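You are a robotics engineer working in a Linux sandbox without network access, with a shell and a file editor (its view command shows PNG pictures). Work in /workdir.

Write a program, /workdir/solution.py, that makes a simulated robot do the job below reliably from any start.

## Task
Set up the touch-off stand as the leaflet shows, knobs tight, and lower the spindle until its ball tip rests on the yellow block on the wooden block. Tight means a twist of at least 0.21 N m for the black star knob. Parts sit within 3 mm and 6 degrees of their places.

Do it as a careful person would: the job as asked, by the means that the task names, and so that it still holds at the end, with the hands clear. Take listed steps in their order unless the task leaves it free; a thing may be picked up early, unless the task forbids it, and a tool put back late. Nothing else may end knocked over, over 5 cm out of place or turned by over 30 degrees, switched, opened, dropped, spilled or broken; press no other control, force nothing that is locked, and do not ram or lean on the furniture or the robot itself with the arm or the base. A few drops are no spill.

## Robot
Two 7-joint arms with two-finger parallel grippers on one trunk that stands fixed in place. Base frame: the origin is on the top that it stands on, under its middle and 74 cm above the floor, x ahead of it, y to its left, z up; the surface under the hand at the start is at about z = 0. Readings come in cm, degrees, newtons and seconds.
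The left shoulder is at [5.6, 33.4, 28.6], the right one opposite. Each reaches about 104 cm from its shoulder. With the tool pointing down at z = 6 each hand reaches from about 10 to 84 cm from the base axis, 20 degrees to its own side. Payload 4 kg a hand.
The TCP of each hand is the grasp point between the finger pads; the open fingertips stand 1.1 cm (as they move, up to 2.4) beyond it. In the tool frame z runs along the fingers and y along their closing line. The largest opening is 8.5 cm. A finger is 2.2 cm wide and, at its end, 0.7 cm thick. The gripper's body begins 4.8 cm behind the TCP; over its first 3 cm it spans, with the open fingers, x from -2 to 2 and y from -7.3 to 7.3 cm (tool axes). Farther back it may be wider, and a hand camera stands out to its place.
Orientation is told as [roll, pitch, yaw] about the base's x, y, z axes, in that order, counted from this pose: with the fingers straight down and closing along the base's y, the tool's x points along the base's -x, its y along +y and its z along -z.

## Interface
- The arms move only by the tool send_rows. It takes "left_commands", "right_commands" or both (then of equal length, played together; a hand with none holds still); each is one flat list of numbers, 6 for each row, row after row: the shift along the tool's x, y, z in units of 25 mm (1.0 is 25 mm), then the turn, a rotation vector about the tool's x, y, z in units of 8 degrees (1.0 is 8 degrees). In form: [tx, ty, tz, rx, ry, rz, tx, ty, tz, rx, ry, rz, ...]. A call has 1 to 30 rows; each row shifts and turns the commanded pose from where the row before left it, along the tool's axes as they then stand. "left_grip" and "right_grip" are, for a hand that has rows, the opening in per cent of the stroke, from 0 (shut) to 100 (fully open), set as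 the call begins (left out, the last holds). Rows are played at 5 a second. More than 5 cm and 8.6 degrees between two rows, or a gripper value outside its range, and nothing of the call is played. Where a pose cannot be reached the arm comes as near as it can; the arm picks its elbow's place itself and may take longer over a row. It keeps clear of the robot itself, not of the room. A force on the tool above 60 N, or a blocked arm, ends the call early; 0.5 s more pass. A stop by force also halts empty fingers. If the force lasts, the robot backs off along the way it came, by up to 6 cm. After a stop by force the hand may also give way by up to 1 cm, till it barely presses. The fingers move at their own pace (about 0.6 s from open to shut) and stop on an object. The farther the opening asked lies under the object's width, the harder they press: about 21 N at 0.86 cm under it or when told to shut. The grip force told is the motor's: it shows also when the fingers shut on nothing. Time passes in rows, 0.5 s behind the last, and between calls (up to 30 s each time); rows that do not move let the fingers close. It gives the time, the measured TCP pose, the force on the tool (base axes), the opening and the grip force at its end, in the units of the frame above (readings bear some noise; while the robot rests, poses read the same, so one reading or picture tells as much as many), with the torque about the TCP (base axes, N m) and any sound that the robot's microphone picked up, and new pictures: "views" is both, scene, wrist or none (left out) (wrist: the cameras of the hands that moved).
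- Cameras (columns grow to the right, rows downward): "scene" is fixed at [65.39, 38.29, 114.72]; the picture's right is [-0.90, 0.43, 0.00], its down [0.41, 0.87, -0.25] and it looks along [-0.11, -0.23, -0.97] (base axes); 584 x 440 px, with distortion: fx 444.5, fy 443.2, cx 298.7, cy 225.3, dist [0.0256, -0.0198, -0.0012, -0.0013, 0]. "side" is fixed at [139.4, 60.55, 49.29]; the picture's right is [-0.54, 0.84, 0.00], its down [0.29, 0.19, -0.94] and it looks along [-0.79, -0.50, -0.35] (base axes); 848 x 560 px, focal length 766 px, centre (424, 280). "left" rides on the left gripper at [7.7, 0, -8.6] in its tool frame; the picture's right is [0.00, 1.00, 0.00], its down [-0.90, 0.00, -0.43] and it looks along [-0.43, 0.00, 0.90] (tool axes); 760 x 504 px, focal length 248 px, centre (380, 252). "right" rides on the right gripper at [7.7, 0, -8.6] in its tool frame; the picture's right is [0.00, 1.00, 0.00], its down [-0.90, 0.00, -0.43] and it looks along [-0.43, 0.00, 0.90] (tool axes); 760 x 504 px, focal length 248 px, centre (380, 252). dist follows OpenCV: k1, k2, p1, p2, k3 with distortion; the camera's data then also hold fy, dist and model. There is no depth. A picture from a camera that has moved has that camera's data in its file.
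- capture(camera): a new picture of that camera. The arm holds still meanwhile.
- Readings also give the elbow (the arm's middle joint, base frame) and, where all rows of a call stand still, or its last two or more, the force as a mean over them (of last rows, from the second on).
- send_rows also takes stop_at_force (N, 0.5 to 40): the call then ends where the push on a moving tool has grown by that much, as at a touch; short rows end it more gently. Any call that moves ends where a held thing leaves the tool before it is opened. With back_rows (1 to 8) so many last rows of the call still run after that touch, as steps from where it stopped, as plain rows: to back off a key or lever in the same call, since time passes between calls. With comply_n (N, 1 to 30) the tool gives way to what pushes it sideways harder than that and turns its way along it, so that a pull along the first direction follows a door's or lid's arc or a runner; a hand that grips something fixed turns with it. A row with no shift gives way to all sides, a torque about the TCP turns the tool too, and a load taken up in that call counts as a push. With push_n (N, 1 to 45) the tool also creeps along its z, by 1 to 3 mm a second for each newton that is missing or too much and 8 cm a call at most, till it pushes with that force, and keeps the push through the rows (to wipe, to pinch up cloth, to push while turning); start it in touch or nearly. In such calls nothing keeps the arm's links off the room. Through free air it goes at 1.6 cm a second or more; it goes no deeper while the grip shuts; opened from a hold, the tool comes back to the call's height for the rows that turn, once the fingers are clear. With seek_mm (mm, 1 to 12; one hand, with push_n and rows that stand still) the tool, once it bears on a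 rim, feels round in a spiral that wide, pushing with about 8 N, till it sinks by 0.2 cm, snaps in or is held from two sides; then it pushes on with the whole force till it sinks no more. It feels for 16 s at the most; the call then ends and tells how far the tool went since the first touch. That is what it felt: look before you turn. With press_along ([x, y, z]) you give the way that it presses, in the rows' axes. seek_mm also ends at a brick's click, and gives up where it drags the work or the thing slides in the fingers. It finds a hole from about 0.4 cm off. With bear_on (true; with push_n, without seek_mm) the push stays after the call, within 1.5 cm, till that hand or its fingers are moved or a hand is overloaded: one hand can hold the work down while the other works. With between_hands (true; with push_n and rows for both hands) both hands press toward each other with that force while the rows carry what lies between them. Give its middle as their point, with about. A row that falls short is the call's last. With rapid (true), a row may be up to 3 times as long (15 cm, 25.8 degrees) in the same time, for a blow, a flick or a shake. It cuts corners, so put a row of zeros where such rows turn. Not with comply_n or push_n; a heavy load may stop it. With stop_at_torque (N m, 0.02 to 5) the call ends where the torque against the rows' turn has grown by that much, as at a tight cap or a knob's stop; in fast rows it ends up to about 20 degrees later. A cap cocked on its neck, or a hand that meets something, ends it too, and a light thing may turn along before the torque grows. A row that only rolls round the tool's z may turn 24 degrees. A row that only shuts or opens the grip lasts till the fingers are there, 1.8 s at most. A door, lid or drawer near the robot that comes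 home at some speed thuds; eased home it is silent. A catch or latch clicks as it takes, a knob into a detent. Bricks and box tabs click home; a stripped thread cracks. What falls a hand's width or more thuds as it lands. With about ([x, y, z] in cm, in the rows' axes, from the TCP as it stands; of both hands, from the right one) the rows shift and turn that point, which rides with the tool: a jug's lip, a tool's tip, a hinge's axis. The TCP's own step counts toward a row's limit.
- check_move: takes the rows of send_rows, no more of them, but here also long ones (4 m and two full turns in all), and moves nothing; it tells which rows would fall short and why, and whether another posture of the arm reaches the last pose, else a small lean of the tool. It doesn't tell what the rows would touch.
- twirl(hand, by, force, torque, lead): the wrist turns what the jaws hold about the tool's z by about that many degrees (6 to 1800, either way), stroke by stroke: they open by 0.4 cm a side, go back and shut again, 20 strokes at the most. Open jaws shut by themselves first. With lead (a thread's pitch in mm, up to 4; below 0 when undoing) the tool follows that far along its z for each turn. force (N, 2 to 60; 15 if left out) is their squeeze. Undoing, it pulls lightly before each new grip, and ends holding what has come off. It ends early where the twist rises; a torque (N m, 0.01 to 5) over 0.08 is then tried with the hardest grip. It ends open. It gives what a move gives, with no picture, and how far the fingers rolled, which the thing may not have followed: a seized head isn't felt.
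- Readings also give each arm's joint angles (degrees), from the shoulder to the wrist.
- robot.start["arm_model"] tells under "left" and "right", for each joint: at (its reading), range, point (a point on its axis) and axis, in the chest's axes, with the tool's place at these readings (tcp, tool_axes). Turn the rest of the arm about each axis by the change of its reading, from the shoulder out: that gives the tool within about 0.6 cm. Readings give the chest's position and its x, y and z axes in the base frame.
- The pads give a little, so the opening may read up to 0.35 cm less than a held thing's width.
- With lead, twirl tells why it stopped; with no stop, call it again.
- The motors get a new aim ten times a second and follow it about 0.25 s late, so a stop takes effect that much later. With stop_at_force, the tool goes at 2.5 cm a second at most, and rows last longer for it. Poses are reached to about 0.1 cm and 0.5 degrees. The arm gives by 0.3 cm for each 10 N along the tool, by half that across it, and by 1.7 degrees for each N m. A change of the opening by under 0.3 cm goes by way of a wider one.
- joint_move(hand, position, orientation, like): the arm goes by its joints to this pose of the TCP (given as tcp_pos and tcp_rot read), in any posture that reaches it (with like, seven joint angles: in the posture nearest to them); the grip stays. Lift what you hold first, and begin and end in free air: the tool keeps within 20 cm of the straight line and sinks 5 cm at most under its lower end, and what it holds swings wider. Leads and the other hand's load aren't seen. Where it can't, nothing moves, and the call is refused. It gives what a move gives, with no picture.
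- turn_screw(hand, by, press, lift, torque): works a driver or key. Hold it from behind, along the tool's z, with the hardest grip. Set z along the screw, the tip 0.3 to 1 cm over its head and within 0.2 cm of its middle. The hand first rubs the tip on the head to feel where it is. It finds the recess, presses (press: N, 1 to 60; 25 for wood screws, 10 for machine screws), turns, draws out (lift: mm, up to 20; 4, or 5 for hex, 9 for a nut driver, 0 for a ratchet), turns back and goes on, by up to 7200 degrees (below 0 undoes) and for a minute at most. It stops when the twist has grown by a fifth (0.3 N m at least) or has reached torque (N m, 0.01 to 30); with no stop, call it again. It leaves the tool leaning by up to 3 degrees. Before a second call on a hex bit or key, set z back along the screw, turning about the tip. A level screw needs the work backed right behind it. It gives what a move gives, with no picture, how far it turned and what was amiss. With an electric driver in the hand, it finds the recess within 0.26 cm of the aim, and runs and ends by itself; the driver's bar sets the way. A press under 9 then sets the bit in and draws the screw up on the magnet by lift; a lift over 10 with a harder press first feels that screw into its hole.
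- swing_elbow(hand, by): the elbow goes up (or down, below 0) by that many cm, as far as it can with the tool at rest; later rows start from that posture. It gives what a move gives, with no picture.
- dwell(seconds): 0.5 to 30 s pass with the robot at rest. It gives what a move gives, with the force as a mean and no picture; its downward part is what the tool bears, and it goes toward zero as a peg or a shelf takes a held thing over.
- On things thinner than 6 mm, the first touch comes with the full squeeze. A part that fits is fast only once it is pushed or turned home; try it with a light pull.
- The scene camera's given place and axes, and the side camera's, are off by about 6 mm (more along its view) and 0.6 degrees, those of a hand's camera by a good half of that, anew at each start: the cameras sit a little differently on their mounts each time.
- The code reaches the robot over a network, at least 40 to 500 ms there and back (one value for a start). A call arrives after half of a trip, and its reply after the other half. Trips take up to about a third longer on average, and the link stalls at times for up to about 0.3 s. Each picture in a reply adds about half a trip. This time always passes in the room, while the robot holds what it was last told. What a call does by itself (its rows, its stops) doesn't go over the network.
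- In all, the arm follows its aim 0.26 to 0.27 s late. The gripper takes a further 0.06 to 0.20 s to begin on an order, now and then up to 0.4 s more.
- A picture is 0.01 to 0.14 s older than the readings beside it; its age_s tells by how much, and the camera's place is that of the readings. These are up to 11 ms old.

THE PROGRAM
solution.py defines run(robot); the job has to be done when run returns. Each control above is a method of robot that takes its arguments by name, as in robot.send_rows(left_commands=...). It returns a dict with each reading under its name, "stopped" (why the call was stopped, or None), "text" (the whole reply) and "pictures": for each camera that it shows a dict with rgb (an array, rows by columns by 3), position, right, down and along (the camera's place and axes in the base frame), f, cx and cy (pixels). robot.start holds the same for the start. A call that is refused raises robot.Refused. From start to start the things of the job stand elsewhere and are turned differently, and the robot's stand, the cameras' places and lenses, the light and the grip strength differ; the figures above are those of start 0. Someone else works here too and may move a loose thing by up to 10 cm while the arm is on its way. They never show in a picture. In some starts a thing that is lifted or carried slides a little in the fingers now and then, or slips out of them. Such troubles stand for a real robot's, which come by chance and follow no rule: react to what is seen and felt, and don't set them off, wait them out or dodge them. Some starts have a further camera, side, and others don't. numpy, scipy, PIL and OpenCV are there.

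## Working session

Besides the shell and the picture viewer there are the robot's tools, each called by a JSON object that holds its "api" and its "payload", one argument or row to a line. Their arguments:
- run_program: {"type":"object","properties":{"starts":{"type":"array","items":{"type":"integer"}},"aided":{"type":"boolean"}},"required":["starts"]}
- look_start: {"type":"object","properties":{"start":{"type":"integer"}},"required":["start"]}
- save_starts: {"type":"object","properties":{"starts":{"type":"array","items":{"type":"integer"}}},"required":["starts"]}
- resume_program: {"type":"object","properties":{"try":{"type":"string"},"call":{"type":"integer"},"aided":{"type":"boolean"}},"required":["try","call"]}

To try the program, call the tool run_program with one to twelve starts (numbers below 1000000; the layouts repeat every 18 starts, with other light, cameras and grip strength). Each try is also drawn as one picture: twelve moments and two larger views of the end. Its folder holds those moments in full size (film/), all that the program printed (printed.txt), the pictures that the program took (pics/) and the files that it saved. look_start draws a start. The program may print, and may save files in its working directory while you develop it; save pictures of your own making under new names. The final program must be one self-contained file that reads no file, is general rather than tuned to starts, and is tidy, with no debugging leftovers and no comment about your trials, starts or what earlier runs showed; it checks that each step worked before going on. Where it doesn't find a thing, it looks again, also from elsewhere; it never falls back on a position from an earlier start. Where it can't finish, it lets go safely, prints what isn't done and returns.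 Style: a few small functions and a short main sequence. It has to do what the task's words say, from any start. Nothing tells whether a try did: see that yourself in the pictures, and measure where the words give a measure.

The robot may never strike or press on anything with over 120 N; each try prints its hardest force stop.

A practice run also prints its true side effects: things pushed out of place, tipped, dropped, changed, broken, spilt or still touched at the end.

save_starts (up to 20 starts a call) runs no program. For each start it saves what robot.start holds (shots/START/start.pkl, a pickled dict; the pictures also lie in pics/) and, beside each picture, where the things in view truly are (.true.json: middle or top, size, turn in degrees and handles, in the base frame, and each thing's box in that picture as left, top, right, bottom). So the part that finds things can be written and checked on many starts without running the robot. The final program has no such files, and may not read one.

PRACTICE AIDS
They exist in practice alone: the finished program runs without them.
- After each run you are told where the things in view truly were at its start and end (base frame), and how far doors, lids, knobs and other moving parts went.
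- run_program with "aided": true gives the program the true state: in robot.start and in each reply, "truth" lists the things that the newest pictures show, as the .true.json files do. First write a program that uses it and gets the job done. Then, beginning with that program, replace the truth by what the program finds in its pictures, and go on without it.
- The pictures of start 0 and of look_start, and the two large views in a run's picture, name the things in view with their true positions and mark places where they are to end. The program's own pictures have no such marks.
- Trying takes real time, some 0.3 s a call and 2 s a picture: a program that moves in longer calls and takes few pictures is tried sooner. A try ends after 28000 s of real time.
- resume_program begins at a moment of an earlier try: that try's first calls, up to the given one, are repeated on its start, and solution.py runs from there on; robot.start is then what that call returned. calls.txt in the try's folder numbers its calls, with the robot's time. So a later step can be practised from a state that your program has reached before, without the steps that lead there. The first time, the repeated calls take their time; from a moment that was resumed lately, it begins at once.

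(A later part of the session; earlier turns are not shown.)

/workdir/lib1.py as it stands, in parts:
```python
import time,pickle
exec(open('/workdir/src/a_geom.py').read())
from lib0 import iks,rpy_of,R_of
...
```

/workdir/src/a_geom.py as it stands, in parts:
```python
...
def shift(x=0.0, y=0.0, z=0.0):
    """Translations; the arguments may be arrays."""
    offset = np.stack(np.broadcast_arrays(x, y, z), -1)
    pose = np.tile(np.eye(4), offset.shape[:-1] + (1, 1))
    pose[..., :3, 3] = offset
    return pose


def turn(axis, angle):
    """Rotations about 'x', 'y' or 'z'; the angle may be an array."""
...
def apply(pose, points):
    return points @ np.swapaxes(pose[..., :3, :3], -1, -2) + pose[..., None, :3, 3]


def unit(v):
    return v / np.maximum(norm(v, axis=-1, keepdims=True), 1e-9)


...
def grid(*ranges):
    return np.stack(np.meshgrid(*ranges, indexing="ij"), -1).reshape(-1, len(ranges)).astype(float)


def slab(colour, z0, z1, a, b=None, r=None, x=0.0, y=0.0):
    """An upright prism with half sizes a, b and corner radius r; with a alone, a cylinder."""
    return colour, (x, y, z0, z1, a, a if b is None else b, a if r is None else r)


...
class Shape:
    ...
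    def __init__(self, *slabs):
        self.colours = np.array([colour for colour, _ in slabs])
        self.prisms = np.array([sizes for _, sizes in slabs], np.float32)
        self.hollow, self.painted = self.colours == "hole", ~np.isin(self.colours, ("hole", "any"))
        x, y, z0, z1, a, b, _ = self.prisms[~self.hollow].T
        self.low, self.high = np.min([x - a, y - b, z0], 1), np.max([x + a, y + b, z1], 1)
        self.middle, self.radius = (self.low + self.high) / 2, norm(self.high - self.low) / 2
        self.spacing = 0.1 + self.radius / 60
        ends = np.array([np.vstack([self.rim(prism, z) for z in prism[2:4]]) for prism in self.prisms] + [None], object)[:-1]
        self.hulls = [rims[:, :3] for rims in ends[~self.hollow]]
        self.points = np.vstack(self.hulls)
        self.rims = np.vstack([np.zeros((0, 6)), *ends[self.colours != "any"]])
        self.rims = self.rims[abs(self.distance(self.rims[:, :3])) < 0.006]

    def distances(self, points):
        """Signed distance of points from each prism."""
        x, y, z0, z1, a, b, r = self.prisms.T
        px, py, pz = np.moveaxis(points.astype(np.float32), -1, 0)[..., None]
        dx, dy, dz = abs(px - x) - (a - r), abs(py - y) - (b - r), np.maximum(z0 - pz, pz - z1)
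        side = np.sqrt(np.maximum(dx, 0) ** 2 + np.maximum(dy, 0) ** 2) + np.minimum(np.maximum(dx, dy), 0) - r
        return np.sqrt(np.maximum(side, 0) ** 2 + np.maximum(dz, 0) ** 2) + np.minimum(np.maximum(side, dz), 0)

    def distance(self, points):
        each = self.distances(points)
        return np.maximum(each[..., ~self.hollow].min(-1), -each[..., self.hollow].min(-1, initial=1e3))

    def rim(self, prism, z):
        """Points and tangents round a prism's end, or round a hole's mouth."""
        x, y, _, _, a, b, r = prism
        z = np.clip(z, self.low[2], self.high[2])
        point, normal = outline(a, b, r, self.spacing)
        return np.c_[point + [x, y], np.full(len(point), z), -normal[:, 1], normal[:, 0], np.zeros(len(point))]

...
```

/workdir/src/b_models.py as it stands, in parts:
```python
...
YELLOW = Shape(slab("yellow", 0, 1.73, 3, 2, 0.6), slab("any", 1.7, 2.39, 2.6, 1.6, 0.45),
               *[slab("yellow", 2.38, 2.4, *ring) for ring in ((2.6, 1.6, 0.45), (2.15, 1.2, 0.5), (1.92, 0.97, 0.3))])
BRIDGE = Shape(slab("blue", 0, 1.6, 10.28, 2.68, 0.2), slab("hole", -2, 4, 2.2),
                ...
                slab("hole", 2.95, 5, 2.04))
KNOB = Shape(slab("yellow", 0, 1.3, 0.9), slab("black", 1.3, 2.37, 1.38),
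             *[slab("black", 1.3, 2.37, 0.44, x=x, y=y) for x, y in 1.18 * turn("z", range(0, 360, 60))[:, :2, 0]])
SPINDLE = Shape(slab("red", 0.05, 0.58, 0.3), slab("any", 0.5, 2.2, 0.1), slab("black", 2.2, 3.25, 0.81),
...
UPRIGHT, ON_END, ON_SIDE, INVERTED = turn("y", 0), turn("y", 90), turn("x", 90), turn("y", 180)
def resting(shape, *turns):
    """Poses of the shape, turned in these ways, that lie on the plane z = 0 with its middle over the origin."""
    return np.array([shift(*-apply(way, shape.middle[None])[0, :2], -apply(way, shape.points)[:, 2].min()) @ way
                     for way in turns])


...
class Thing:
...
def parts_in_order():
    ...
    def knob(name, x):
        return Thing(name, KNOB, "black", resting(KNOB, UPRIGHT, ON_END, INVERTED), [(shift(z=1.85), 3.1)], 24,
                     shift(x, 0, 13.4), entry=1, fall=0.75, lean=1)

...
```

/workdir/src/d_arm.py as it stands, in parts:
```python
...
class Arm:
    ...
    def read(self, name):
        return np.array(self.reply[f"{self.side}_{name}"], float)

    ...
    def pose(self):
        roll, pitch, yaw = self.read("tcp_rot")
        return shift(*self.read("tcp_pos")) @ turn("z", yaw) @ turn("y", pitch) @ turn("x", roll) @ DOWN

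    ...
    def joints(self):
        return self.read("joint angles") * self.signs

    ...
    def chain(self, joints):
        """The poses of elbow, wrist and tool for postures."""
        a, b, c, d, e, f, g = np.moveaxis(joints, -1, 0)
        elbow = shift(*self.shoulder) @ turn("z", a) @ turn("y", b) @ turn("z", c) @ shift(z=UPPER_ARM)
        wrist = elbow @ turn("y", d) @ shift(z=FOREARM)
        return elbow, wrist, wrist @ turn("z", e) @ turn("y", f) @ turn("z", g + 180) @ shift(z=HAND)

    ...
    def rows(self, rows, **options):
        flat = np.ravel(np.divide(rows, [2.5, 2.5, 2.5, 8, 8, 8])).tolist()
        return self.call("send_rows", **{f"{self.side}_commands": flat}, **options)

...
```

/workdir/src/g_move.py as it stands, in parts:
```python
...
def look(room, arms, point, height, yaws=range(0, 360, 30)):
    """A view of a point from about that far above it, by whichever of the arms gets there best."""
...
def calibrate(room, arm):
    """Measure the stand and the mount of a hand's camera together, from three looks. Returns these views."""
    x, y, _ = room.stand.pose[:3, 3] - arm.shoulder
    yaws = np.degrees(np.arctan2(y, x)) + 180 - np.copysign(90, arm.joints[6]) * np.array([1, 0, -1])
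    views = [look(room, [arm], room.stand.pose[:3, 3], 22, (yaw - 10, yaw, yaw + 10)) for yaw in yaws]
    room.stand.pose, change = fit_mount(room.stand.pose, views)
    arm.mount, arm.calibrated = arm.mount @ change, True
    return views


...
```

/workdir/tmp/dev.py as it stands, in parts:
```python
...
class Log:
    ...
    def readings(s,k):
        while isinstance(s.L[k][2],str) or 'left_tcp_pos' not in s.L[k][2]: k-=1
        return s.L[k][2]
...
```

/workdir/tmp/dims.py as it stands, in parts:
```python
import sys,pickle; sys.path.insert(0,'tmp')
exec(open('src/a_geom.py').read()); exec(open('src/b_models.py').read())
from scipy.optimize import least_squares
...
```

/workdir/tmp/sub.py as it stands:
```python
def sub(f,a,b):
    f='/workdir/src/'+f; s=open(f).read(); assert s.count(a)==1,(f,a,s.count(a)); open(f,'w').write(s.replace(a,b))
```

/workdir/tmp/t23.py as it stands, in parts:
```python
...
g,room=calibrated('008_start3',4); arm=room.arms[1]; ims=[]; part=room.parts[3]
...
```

View /workdir/tmp/a.png

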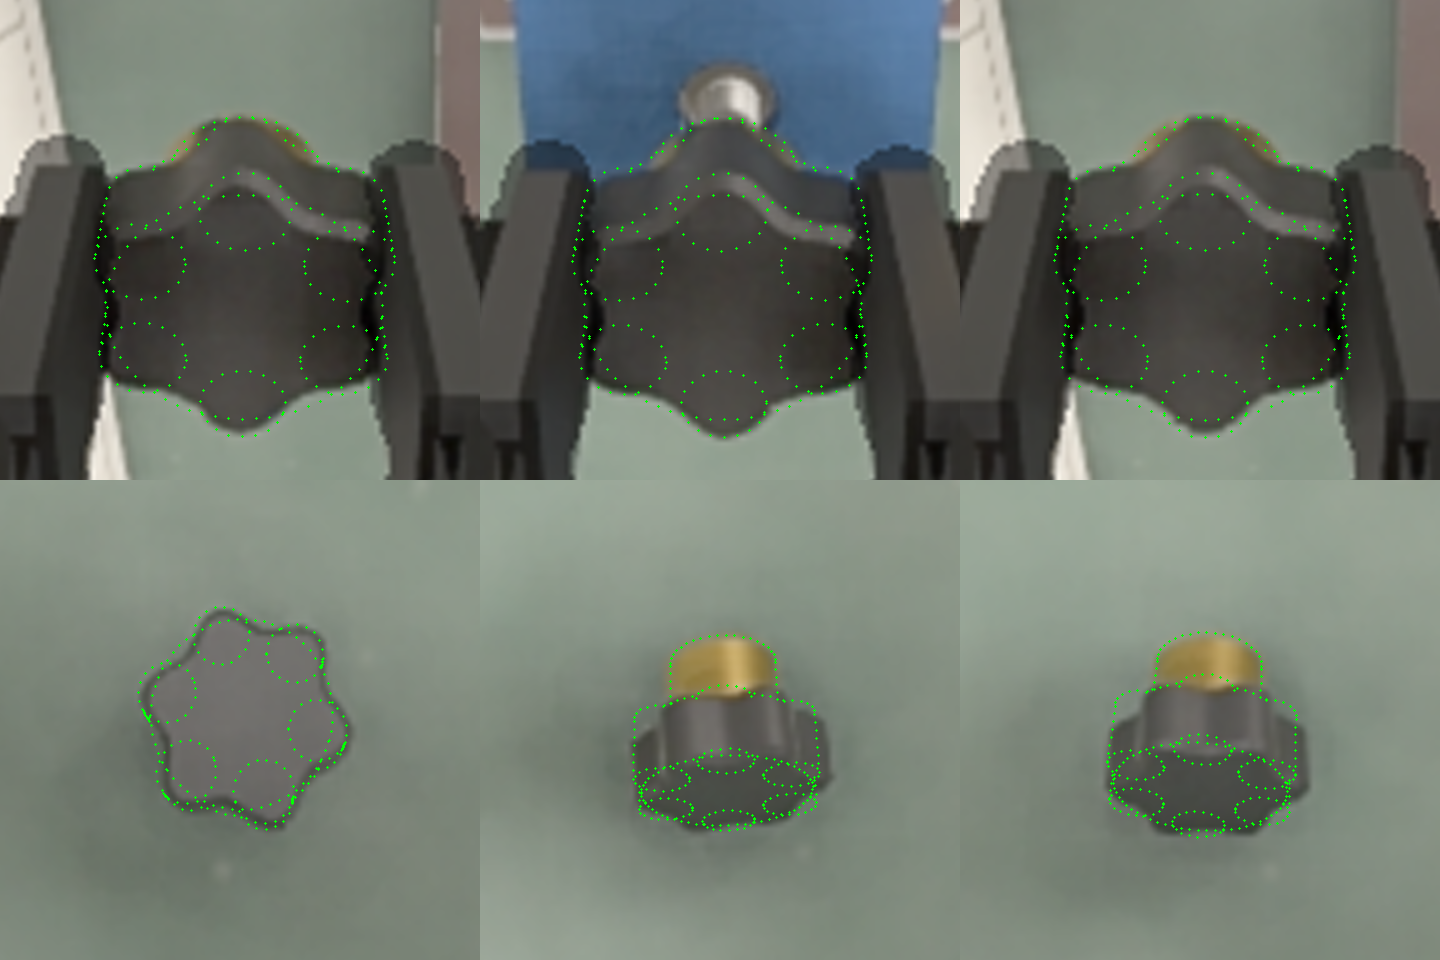

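```bash
cd /workdir; python3 - <<'E'
exec(open('tmp/sub.py').read())
s=open('src/a_geom.py').read()
a=s.index('        ends = np.array([np.vstack([self.rim'); b=s.index('    def distances(')
s=s[:a]+'''        ends = [np.vstack([self.rim(prism, z) for z in prism[2:4]]) for prism in self.prisms]
        self.hulls = [rims[:, :3] for rims, hollow in zip(ends, self.hollow) if not hollow]
        self.points = np.vstack(self.hulls)
        self.rims = np.vstack([rims[self.visible(rims, colour)] for rims, colour in zip(ends, self.colours)])

    def visible(self, rims, colour):
        """Which rim points make an edge: those on the surface that have no prism of their colour beside them."""
        beside = self.distances(rims[:, :3] + 0.03 * np.cross(rims[:, 3:], [0, 0, 1]))[:, self.colours == colour]
        return (abs(self.distance(rims[:, :3])) < 0.006) & (beside.min(1) > 0.002) & (colour != "any")

'''+s[b:]
open('src/a_geom.py','w').write(s)
sub('b_models.py','''               *[slab("yellow", 2.38, 2.4, *ring) for ring in ((2.6, 1.6, 0.45), (2.15, 1.2, 0.5), (1.92, 0.97, 0.3))])''',
'''               slab("yellow", 2.38, 2.39, 2.6, 1.6, 0.45), slab("yellow", 2.39, 2.394, 2.15, 1.2, 0.5),
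               slab("yellow", 2.394, 2.398, 1.92, 0.97, 0.3))''')
sub('b_models.py','''slab("black", 1.3, 2.37, 1.38),
             *[slab("black", 1.3, 2.37, 0.44, x=x, y=y) for x, y in 1.18 *''','''slab("black", 1.3, 2.3, 1.36),
             *[slab("black", 1.3, 2.3, 0.44, x=x, y=y) for x, y in 1.16 *''')
sub('b_models.py','''        return Thing(name, KNOB, "black", resting(KNOB, UPRIGHT, ON_END, INVERTED), [(shift(z=1.85), 3.1)], 24,
                     shift(x, 0, 13.4), entry=1, fall=0.75, lean=1)''','''        rests = resting(KNOB, UPRIGHT, *turn("y", [65, 90]) @ turn("z", 30), INVERTED)
        return Thing(name, KNOB, "black", rests, [(shift(z=1.85), 3.1)], 24, shift(x, 0, 13.4), entry=1, fall=0.75, lean=1)''')
sub('g_move.py','''    views = [look(room, [arm], room.stand.pose[:3, 3], 22, (yaw - 10, yaw, yaw + 10)) for yaw in yaws]
''','''    points = apply(room.stand.pose, grid((-6, 0, 6), [0], [0]))
    views = [look(room, [arm], point, 22, (yaw - 10, yaw, yaw + 10)) for point, yaw in zip(points, yaws)]
''')
E
python3 tmp/t23.py | cut -c1-100; python3 tmp/t22.py | grep -E "knob|yellow|bush"; cat > tmp/t24.py <<'E'
exec(open('/workdir/tmp/dev.py').read())
g=Log('008_start3'); room=g.room(); rows=[]
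for k,(n,a,r) in enumerate(g.L):
    if n!='joint_move': continue
    arm=room.arms[a['hand']=='right']; arm.reply=g.readings(k-1); q0=arm.joints; q1=np.array(a['like'])*arm.signs
    Q=np.linspace(q0,q1,40); P=arm.chain(Q)[2][:,:3,3]; al=unit(P[-1]-P[0]); aside=norm(P-P[0]-((P-P[0])@al).clip(0,norm(P[-1]-P[0]))[:,None]*al,axis=1).max()
    if isinstance(r,str) or 131<k<136: print(k,a['hand'],'REFUSED'*isinstance(r,str),q0.round().astype(int),q1.round().astype(int),P[0].round(),P[-1].round(),f'aside {aside:.1f} sink {min(P[0,2],P[-1,2])-P[:,2].min():.1f}')
    else: rows.append((abs(q1-q0).max(),r['clock']-g.readings(k-1)['clock'],aside,min(P[0,2],P[-1,2])-P[:,2].min()))
print(len(rows),np.max(rows,0))
E
python3 tmp/t24.py
```

```text
008_start3 left [60.01 -9.5   0.02] [0.21 0.47 0.2  0.1  0.13 0.24]
008_start3 right [60.01 -9.52  0.28] [ 0.14  0.04 -0.21  0.45  0.09 -0.23]
0.65 0.73 [ 0.01  0.   -0.02] [-0.   -0.02 -0.02]
0.63 0.69 [-0.   -0.    0.01] [-0.01 -0.    0.27]
0.64 0.73 [ 0.02 -0.   -0.03] [-0.   -0.02  0.3 ]
{'name': 'black star knob', 'centre': [96.4, 0.3, 1.2], 'size': [3.2, 3.0, 2.4], 'yaw': -19.0, 'tilt
0.78 0.83 [-0.   -0.01 -0.  ] [0.01 0.   0.26]
{'name': 'black star knob', 'centre': [96.0, -25.5, 1.3], 'size': [3.2, 3.0, 2.4], 'yaw': -46.0, 'ti
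0.6796537492705852 [ 96.09 -25.48   1.39]
0.56 0.67 [-0.01  0.   -0.  ] [-0.44 -0.01  0.19]
{'name': 'black star knob', 'centre': [96.0, -25.5, 1.3], 'size': [3.2, 3.0, 2.4], 'yaw': -46.0, 'ti
0.7477103996200395 [ 96.05 -25.49   1.39]
0.58 0.72 [-0.    0.01 -0.  ] [-0.15 -0.01  0.07]
[{'name': 'black star knob', 'centre': [67.0, 7.2, 1.5], 'size': [3.2, 3.0, 2.4], 'yaw': -152.0, 'ti
3 92 yellow block   t0  y 0.02 | 79 81 81 81 e-0.00 -0.07 r-0.6 | 79 79 81 68 e 0.00 -0.08 r-0.5 | 66 67 69 83 e-0.04 -0.04 r-1.0 | 69 68 81 77 e-0.04 -0.04 r-1.0
004 lift bushing    t0  y 0.00 | 85 85 85 85 e 0.00 -0.03 r-0.6 | 85 84 84 84 e-0.00 -0.03 r-0.5 | 54 86 63 83 e-0.00 -0.02 r-0.8 | 63 67 67 82 e-0.04  0.02 r-0.7
004 hover bushing   t0  y 0.01 | 77 78 79 79 e-0.00 -0.08 r-0.0 | 78 78 80 80 e 0.00 -0.08 r 0.0 | 49 79 60 80 e 0.00 -0.09 r-0.0 | 63 62 64 80 e-0.07 -0.00 r-0.6
006 lift yellow     t0  y 0.02 | 81 81 80 82 e 0.00 -0.07 r-0.4 | 80 80 80 81 e 0.00 -0.07 r-0.2 | 71 81 71 82 e 0.00 -0.06 r-0.9 | 66 69 82 81 e 0.00 -0.07 r-0.4
006 hover yellow    t0  y 0.02 | 76 60 80 64 e 0.00 -0.07 r 0.2 | 77 79 79 78 e-0.00 -0.08 r 0.3 | 68 66 71 65 e-0.00 -0.22 r-2.7 | 59 62 61 81 e-0.07  0.02 r-1.3
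006 lift knob       t0  y 0.01 | 68 62 68 60 e 0.00  0.06 r-0.7 | 63 64 60 57 e 0.00  0.02 r 3.4 | 36 63 41 60 e 0.00  0.03 r 4.8 | 58 53 64 60 e 0.16 -0.15 r-0.3
006 hover knob      t0  y 0.01 | 65 59 65 57 e-0.00 -0.04 r-0.3 | 59 54 59 55 e 0.00 -0.09 r 3.9 | 55 58 60 53 e 0.00 -0.07 r 4.8 | 55 54 63 54 e 0.14 -0.23 r 0.1
007 lift bushing    t0  y 0.01 | 84 86 85 88 e-0.00 -0.01 r-0.5 | 83 85 85 87 e 0.00 -0.02 r-0.1 | 54 85 62 85 e 0.00 -0.00 r-0.7 | 63 67 84 88 e 0.00  0.00 r-1.0
007 lift knob       t0  y 0.01 | 66 66 66 59 e-0.00  0.09 r-1.0 | 64 60 60 57 e-0.00  0.05 r 3.5 | 42 64 39 58 e-0.00  0.07 r 4.5 | 54 54 65 62 e 0.16 -0.13 r-0.3
132 right REFUSED [ 14  78  12  28   6  24 -23] [-20  46   0 109 -72 -39  31] [96. -0. 10.] [ 68. -35.  11.] aside 15.4 sink 0.1
133 right  [ 14  78  12  28   6  24 -23] [  7  65   9  45  -9  11 -11] [96. -0. 10.] [ 99. -15.  20.] aside 0.6 sink 0.0
134 right REFUSED [  7  66  10  44 -11  12 -10] [-20  46   0 109 -72 -39  31] [ 99. -15.  19.] [ 68. -35.  11.] aside 9.9 sink 0.0
135 right  [  7  66  10  44 -11  12 -10] [ -6  47   5  75 -40 -13  10] [ 99. -15.  19.] [ 92. -32.  30.] aside 2.1 sink 0.0
1403 right REFUSED [57  9  4 96  4 77 -6] [101 -16   0 136   3  74  10] [22. -0. 31.] [  3. -26.  23.] aside 5.2 sink 0.0
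1405 right REFUSED [ 81 -11   2 116   4  75   1] [101 -16   0 136   3  74  10] [  7. -10.  31.] [  3. -26.  23.] aside 1.3 sink 0.0
1407 right REFUSED [ 88 -18   0 122   3  74   5] [101 -16   0 136   3  74  10] [  5. -15.  30.] [  3. -26.  23.] aside 0.8 sink 0.0
1409 right REFUSED [ 92 -24   2 129   5  73   4] [101 -16   0 136   3  74  10] [  2. -19.  28.] [  3. -26.  23.] aside 0.4 sink 0.0
1411 right REFUSED [ 95 -16   8 131   0  76   9] [101 -16   0 136   3  74  10] [  3. -22.  25.] [  3. -26.  23.] aside 0.1 sink 0.0
1413 right REFUSED [ 92 -21   6 130  -4  73  10] [101 -16   0 136   3  74  10] [  6. -20.  27.] [  3. -26.  23.] aside 0.3 sink 0.0
781 [224.43  35.    17.94   2.95]
```

```bash
cd /workdir; cat > tmp/t24.py <<'E'
exec(open('/workdir/tmp/dev.py').read())
g=Log('008_start3'); room=g.room(); rows=[]; n6=0
for k,(n,a,r) in enumerate(g.L):
    if n!='joint_move' or isinstance(r,str): continue
    arm=room.arms[a['hand']=='right']; arm.reply=g.readings(k-1); q0=arm.joints; q1=np.array(a['like'])*arm.signs; arm.reply=r
    dt=r['clock']-g.readings(k-1)['clock']
    if (q1[5]<0 or abs(q1[4])>60) and n6<25: n6+=1; print(k,q0.round().astype(int),q1.round().astype(int),arm.joints.round().astype(int),round(dt,1))
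    rows.append((abs(q1-q0).max(),dt,norm(arm.pose[:3,3]-a['position']),abs(arm.joints-q1).max()))
rows=np.array(rows); print(np.quantile(rows,[.1,.5,.9,.99],axis=0))
print(g.L[135][2]['text'][-700:])
E
python3 tmp/t24.py; cat runs/008_start3/calls.txt | sed -n 128,138p
```

```text
135 [  7  66  10  44 -11  12 -10] [ -6  47   5  75 -40 -13  10] [ -6  47   6  74 -38 -12   8] 2.6
[[ 14.79   2.     0.03   0.4 ]
 [ 45.63   4.3    0.06   1.2 ]
 [ 80.1    7.9    0.09   3.26]
 [136.35  23.47   0.13   7.6 ]]
-0.4, 0.2, 0.5]
left_moment: [0.02, -0.01, 0.02]
left_grip_width: 8.51
left_gripper_force: 0.1
left_joint angles: [10.8, -10.0, -0.4, 55.1, -0.5, 108.0, -91.4]
left_elbow: [-1.05, 34.62, 69.96]
right_tcp_pos: [92.04, -31.93, 29.53]
right_tcp_rot: [43.9, 59.8, -124.3]
right_contact_force: [0.3, 0.2, -0.2]
right_moment: [0.0, -0.01, 0.09]
right_grip_width: 0.0
right_gripper_force: 23.4
right_joint angles: [-5.9, 47.3, -5.7, 74.5, 38.2, -12.1, -8.1]
right_elbow: [36.68, -36.54, 57.22]
chest position: [0.0, -0.01, 28.58]
chest axes: [[1.0, -0.0001, 0.0], [0.0001, 1.0, 0.0], [0.0, 0.0, 1.0]]
heard: thud
stopped (right hand): the held thing left the tool; the commanded pose is now the measured one
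128 325.5 s send_rows
129 327.1 s send_rows
130 328.9 s send_rows
131 332.8 s send_rows
132 336.0 s joint_move
133 338.6 s joint_move
134 338.7 s capture
135 339.2 s capture
136 339.6 s capture
137 339.9 s capture
138 362.4 s joint_move
```

```bash
cd /workdir; ls -la . src tmp | head -120; cat build.sh; wc -l src/*
```

```text
.:
total 124
drwxr-xr-x  9 agent agent  4096 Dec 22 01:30 .
drwxr-xr-x 22 root  root   4096 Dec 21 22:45 ..
drwxr-xr-x  2 agent agent  4096 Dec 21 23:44 __pycache__
-rwxr-xr-x  1 agent agent   313 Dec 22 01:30 build.sh
-rw-r--r--  1 agent agent  4011 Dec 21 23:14 lib0.py
-rw-r--r--  1 agent agent  2177 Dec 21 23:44 lib1.py
drwxr-xr-x  2 agent agent  4096 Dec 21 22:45 pics
drwxr-xr-x  9 agent agent  4096 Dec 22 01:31 runs
drwxr-xr-x 40 agent agent  4096 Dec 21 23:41 shots
-rw-r--r--  1 agent agent 68506 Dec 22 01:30 solution.py
drwxr-xr-x  2 agent agent  4096 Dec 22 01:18 src
drwxr-xr-x  3 agent agent  4096 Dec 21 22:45 start0
drwxr-xr-x  2 agent agent  4096 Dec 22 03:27 tmp

src:
total 92
drwxr-xr-x 2 agent agent  4096 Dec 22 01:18 .
drwxr-xr-x 9 agent agent  4096 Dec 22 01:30 ..
-rw-r--r-- 1 agent agent  8213 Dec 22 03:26 a_geom.py
-rw-r--r-- 1 agent agent  5836 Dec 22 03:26 b_models.py
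-rw-r--r-- 1 agent agent 10085 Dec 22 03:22 c_view.py
-rw-r--r-- 1 agent agent  8402 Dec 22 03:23 d_arm.py
-rw-r--r-- 1 agent agent  8812 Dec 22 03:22 e_room.py
-rw-r--r-- 1 agent agent  8175 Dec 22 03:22 f_plan.py
-rw-r--r-- 1 agent agent  4662 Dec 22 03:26 g_move.py
-rw-r--r-- 1 agent agent 11249 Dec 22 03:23 h_work.py

tmp:
total 23264
drwxr-xr-x 2 agent agent    4096 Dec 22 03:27 .
drwxr-xr-x 9 agent agent    4096 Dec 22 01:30 ..
-rw-r--r-- 1 agent agent  851033 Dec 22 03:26 a.png
-rw-r--r-- 1 agent agent 1585260 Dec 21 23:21 b.png
-rw-r--r-- 1 agent agent    2217 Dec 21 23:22 ba.py
-rw-r--r-- 1 agent agent 4625183 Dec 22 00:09 col.pkl
-rw-r--r-- 1 agent agent    4573 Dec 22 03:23 dev.py
-rw-r--r-- 1 agent agent    4911 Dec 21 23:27 dims.py
-rw-r--r-- 1 agent agent     591 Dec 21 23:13 kin.py
-rw-r--r-- 1 agent agent 1279720 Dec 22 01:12 leaf0.png
-rw-r--r-- 1 agent agent 1100606 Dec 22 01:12 leaf1.png
-rw-r--r-- 1 agent agent 1026064 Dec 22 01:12 leaf2.png
-rw-r--r-- 1 agent agent    1116 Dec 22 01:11 lf.py
-rw-r--r-- 1 agent agent     264 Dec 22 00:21 list.py
-rw-r--r-- 1 agent agent 3221406 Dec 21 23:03 m0.png
-rw-r--r-- 1 agent agent 3459516 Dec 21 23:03 m1.png
-rw-r--r-- 1 agent agent    4973 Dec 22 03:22 mock.py
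-rw-r--r-- 1 agent agent 1735706 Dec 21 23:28 o0.png
-rw-r--r-- 1 agent agent    5333 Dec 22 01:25 o1.txt
-rw-r--r-- 1 agent agent 1651425 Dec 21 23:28 o13.png
-rw-r--r-- 1 agent agent 1680525 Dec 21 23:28 o2.png
-rw-r--r-- 1 agent agent    7694 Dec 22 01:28 o2.txt
-rw-r--r-- 1 agent agent 1373295 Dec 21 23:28 o8.png
-rw-r--r-- 1 agent agent    1385 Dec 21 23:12 pole.py
-rw-r--r-- 1 agent agent     354 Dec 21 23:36 q.py
-rw-r--r-- 1 agent agent    1282 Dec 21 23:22 r.py
-rw-r--r-- 1 agent agent    1325 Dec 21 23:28 r2.py
-rw-r--r-- 1 agent agent     325 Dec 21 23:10 rect.py
-rw-r--r-- 1 agent agent     132 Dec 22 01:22 sub.py
-rw-r--r-- 1 agent agent     354 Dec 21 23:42 t1.py
-rw-r--r-- 1 agent agent     503 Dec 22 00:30 t10.py
-rw-r--r-- 1 agent agent     791 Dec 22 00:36 t11.py
-rw-r--r-- 1 agent agent     680 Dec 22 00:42 t12.py
-rw-r--r-- 1 agent agent    1199 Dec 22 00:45 t13.py
-rw-r--r-- 1 agent agent    1893 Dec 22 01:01 t14.py
-rw-r--r-- 1 agent agent     733 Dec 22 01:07 t15.py
-rw-r--r-- 1 agent agent    2076 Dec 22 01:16 t16.py
-rw-r--r-- 1 agent agent    1303 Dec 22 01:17 t17.py
-rw-r--r-- 1 agent agent     747 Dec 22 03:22 t18.py
-rw-r--r-- 1 agent agent     765 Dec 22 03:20 t19.py
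-rw-r--r-- 1 agent agent     868 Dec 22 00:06 t2.py
-rw-r--r-- 1 agent agent    1077 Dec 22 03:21 t20.py
-rw-r--r-- 1 agent agent     748 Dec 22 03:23 t21.py
-rw-r--r-- 1 agent agent    1918 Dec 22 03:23 t22.py
-rw-r--r-- 1 agent agent    1333 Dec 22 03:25 t23.py
-rw-r--r-- 1 agent agent     699 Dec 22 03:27 t24.py
-rw-r--r-- 1 agent agent    2114 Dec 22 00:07 t3.py
-rw-r--r-- 1 agent agent    1365 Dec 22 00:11 t4.py
-rw-r--r-- 1 agent agent    1135 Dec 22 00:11 t5.py
-rw-r--r-- 1 agent agent     757 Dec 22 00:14 t6.py
-rw-r--r-- 1 agent agent     749 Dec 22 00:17 t7.py
-rw-r--r-- 1 agent agent     950 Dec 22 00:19 t8.py
-rw-r--r-- 1 agent agent    1483 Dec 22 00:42 t9.py
-rw-r--r-- 1 agent agent    4317 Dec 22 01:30 tail.py
-rw-r--r-- 1 agent agent     906 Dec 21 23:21 v.py
-rw-r--r-- 1 agent agent     184 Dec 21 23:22 x3.npy
#!/bin/bash
# build.sh [dev]
cd /workdir
python3 - "$1" <<'P'
import glob,sys
s="\n\n\n".join(open(f).read().strip("\n") for f in sorted(glob.glob("src/[a-z]_*.py")))+"\n"
if sys.argv[1]=="dev": s+=open("tmp/tail.py").read()
open("solution.py","w").write(s); compile(s,"s","exec"); print(s.count("\n"),"lines")
P
  180 src/a_geom.py
   98 src/b_models.py
  169 src/c_view.py
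  166 src/d_arm.py
  170 src/e_room.py
  152 src/f_plan.py
  109 src/g_move.py
  241 src/h_work.py
 1285 total
```

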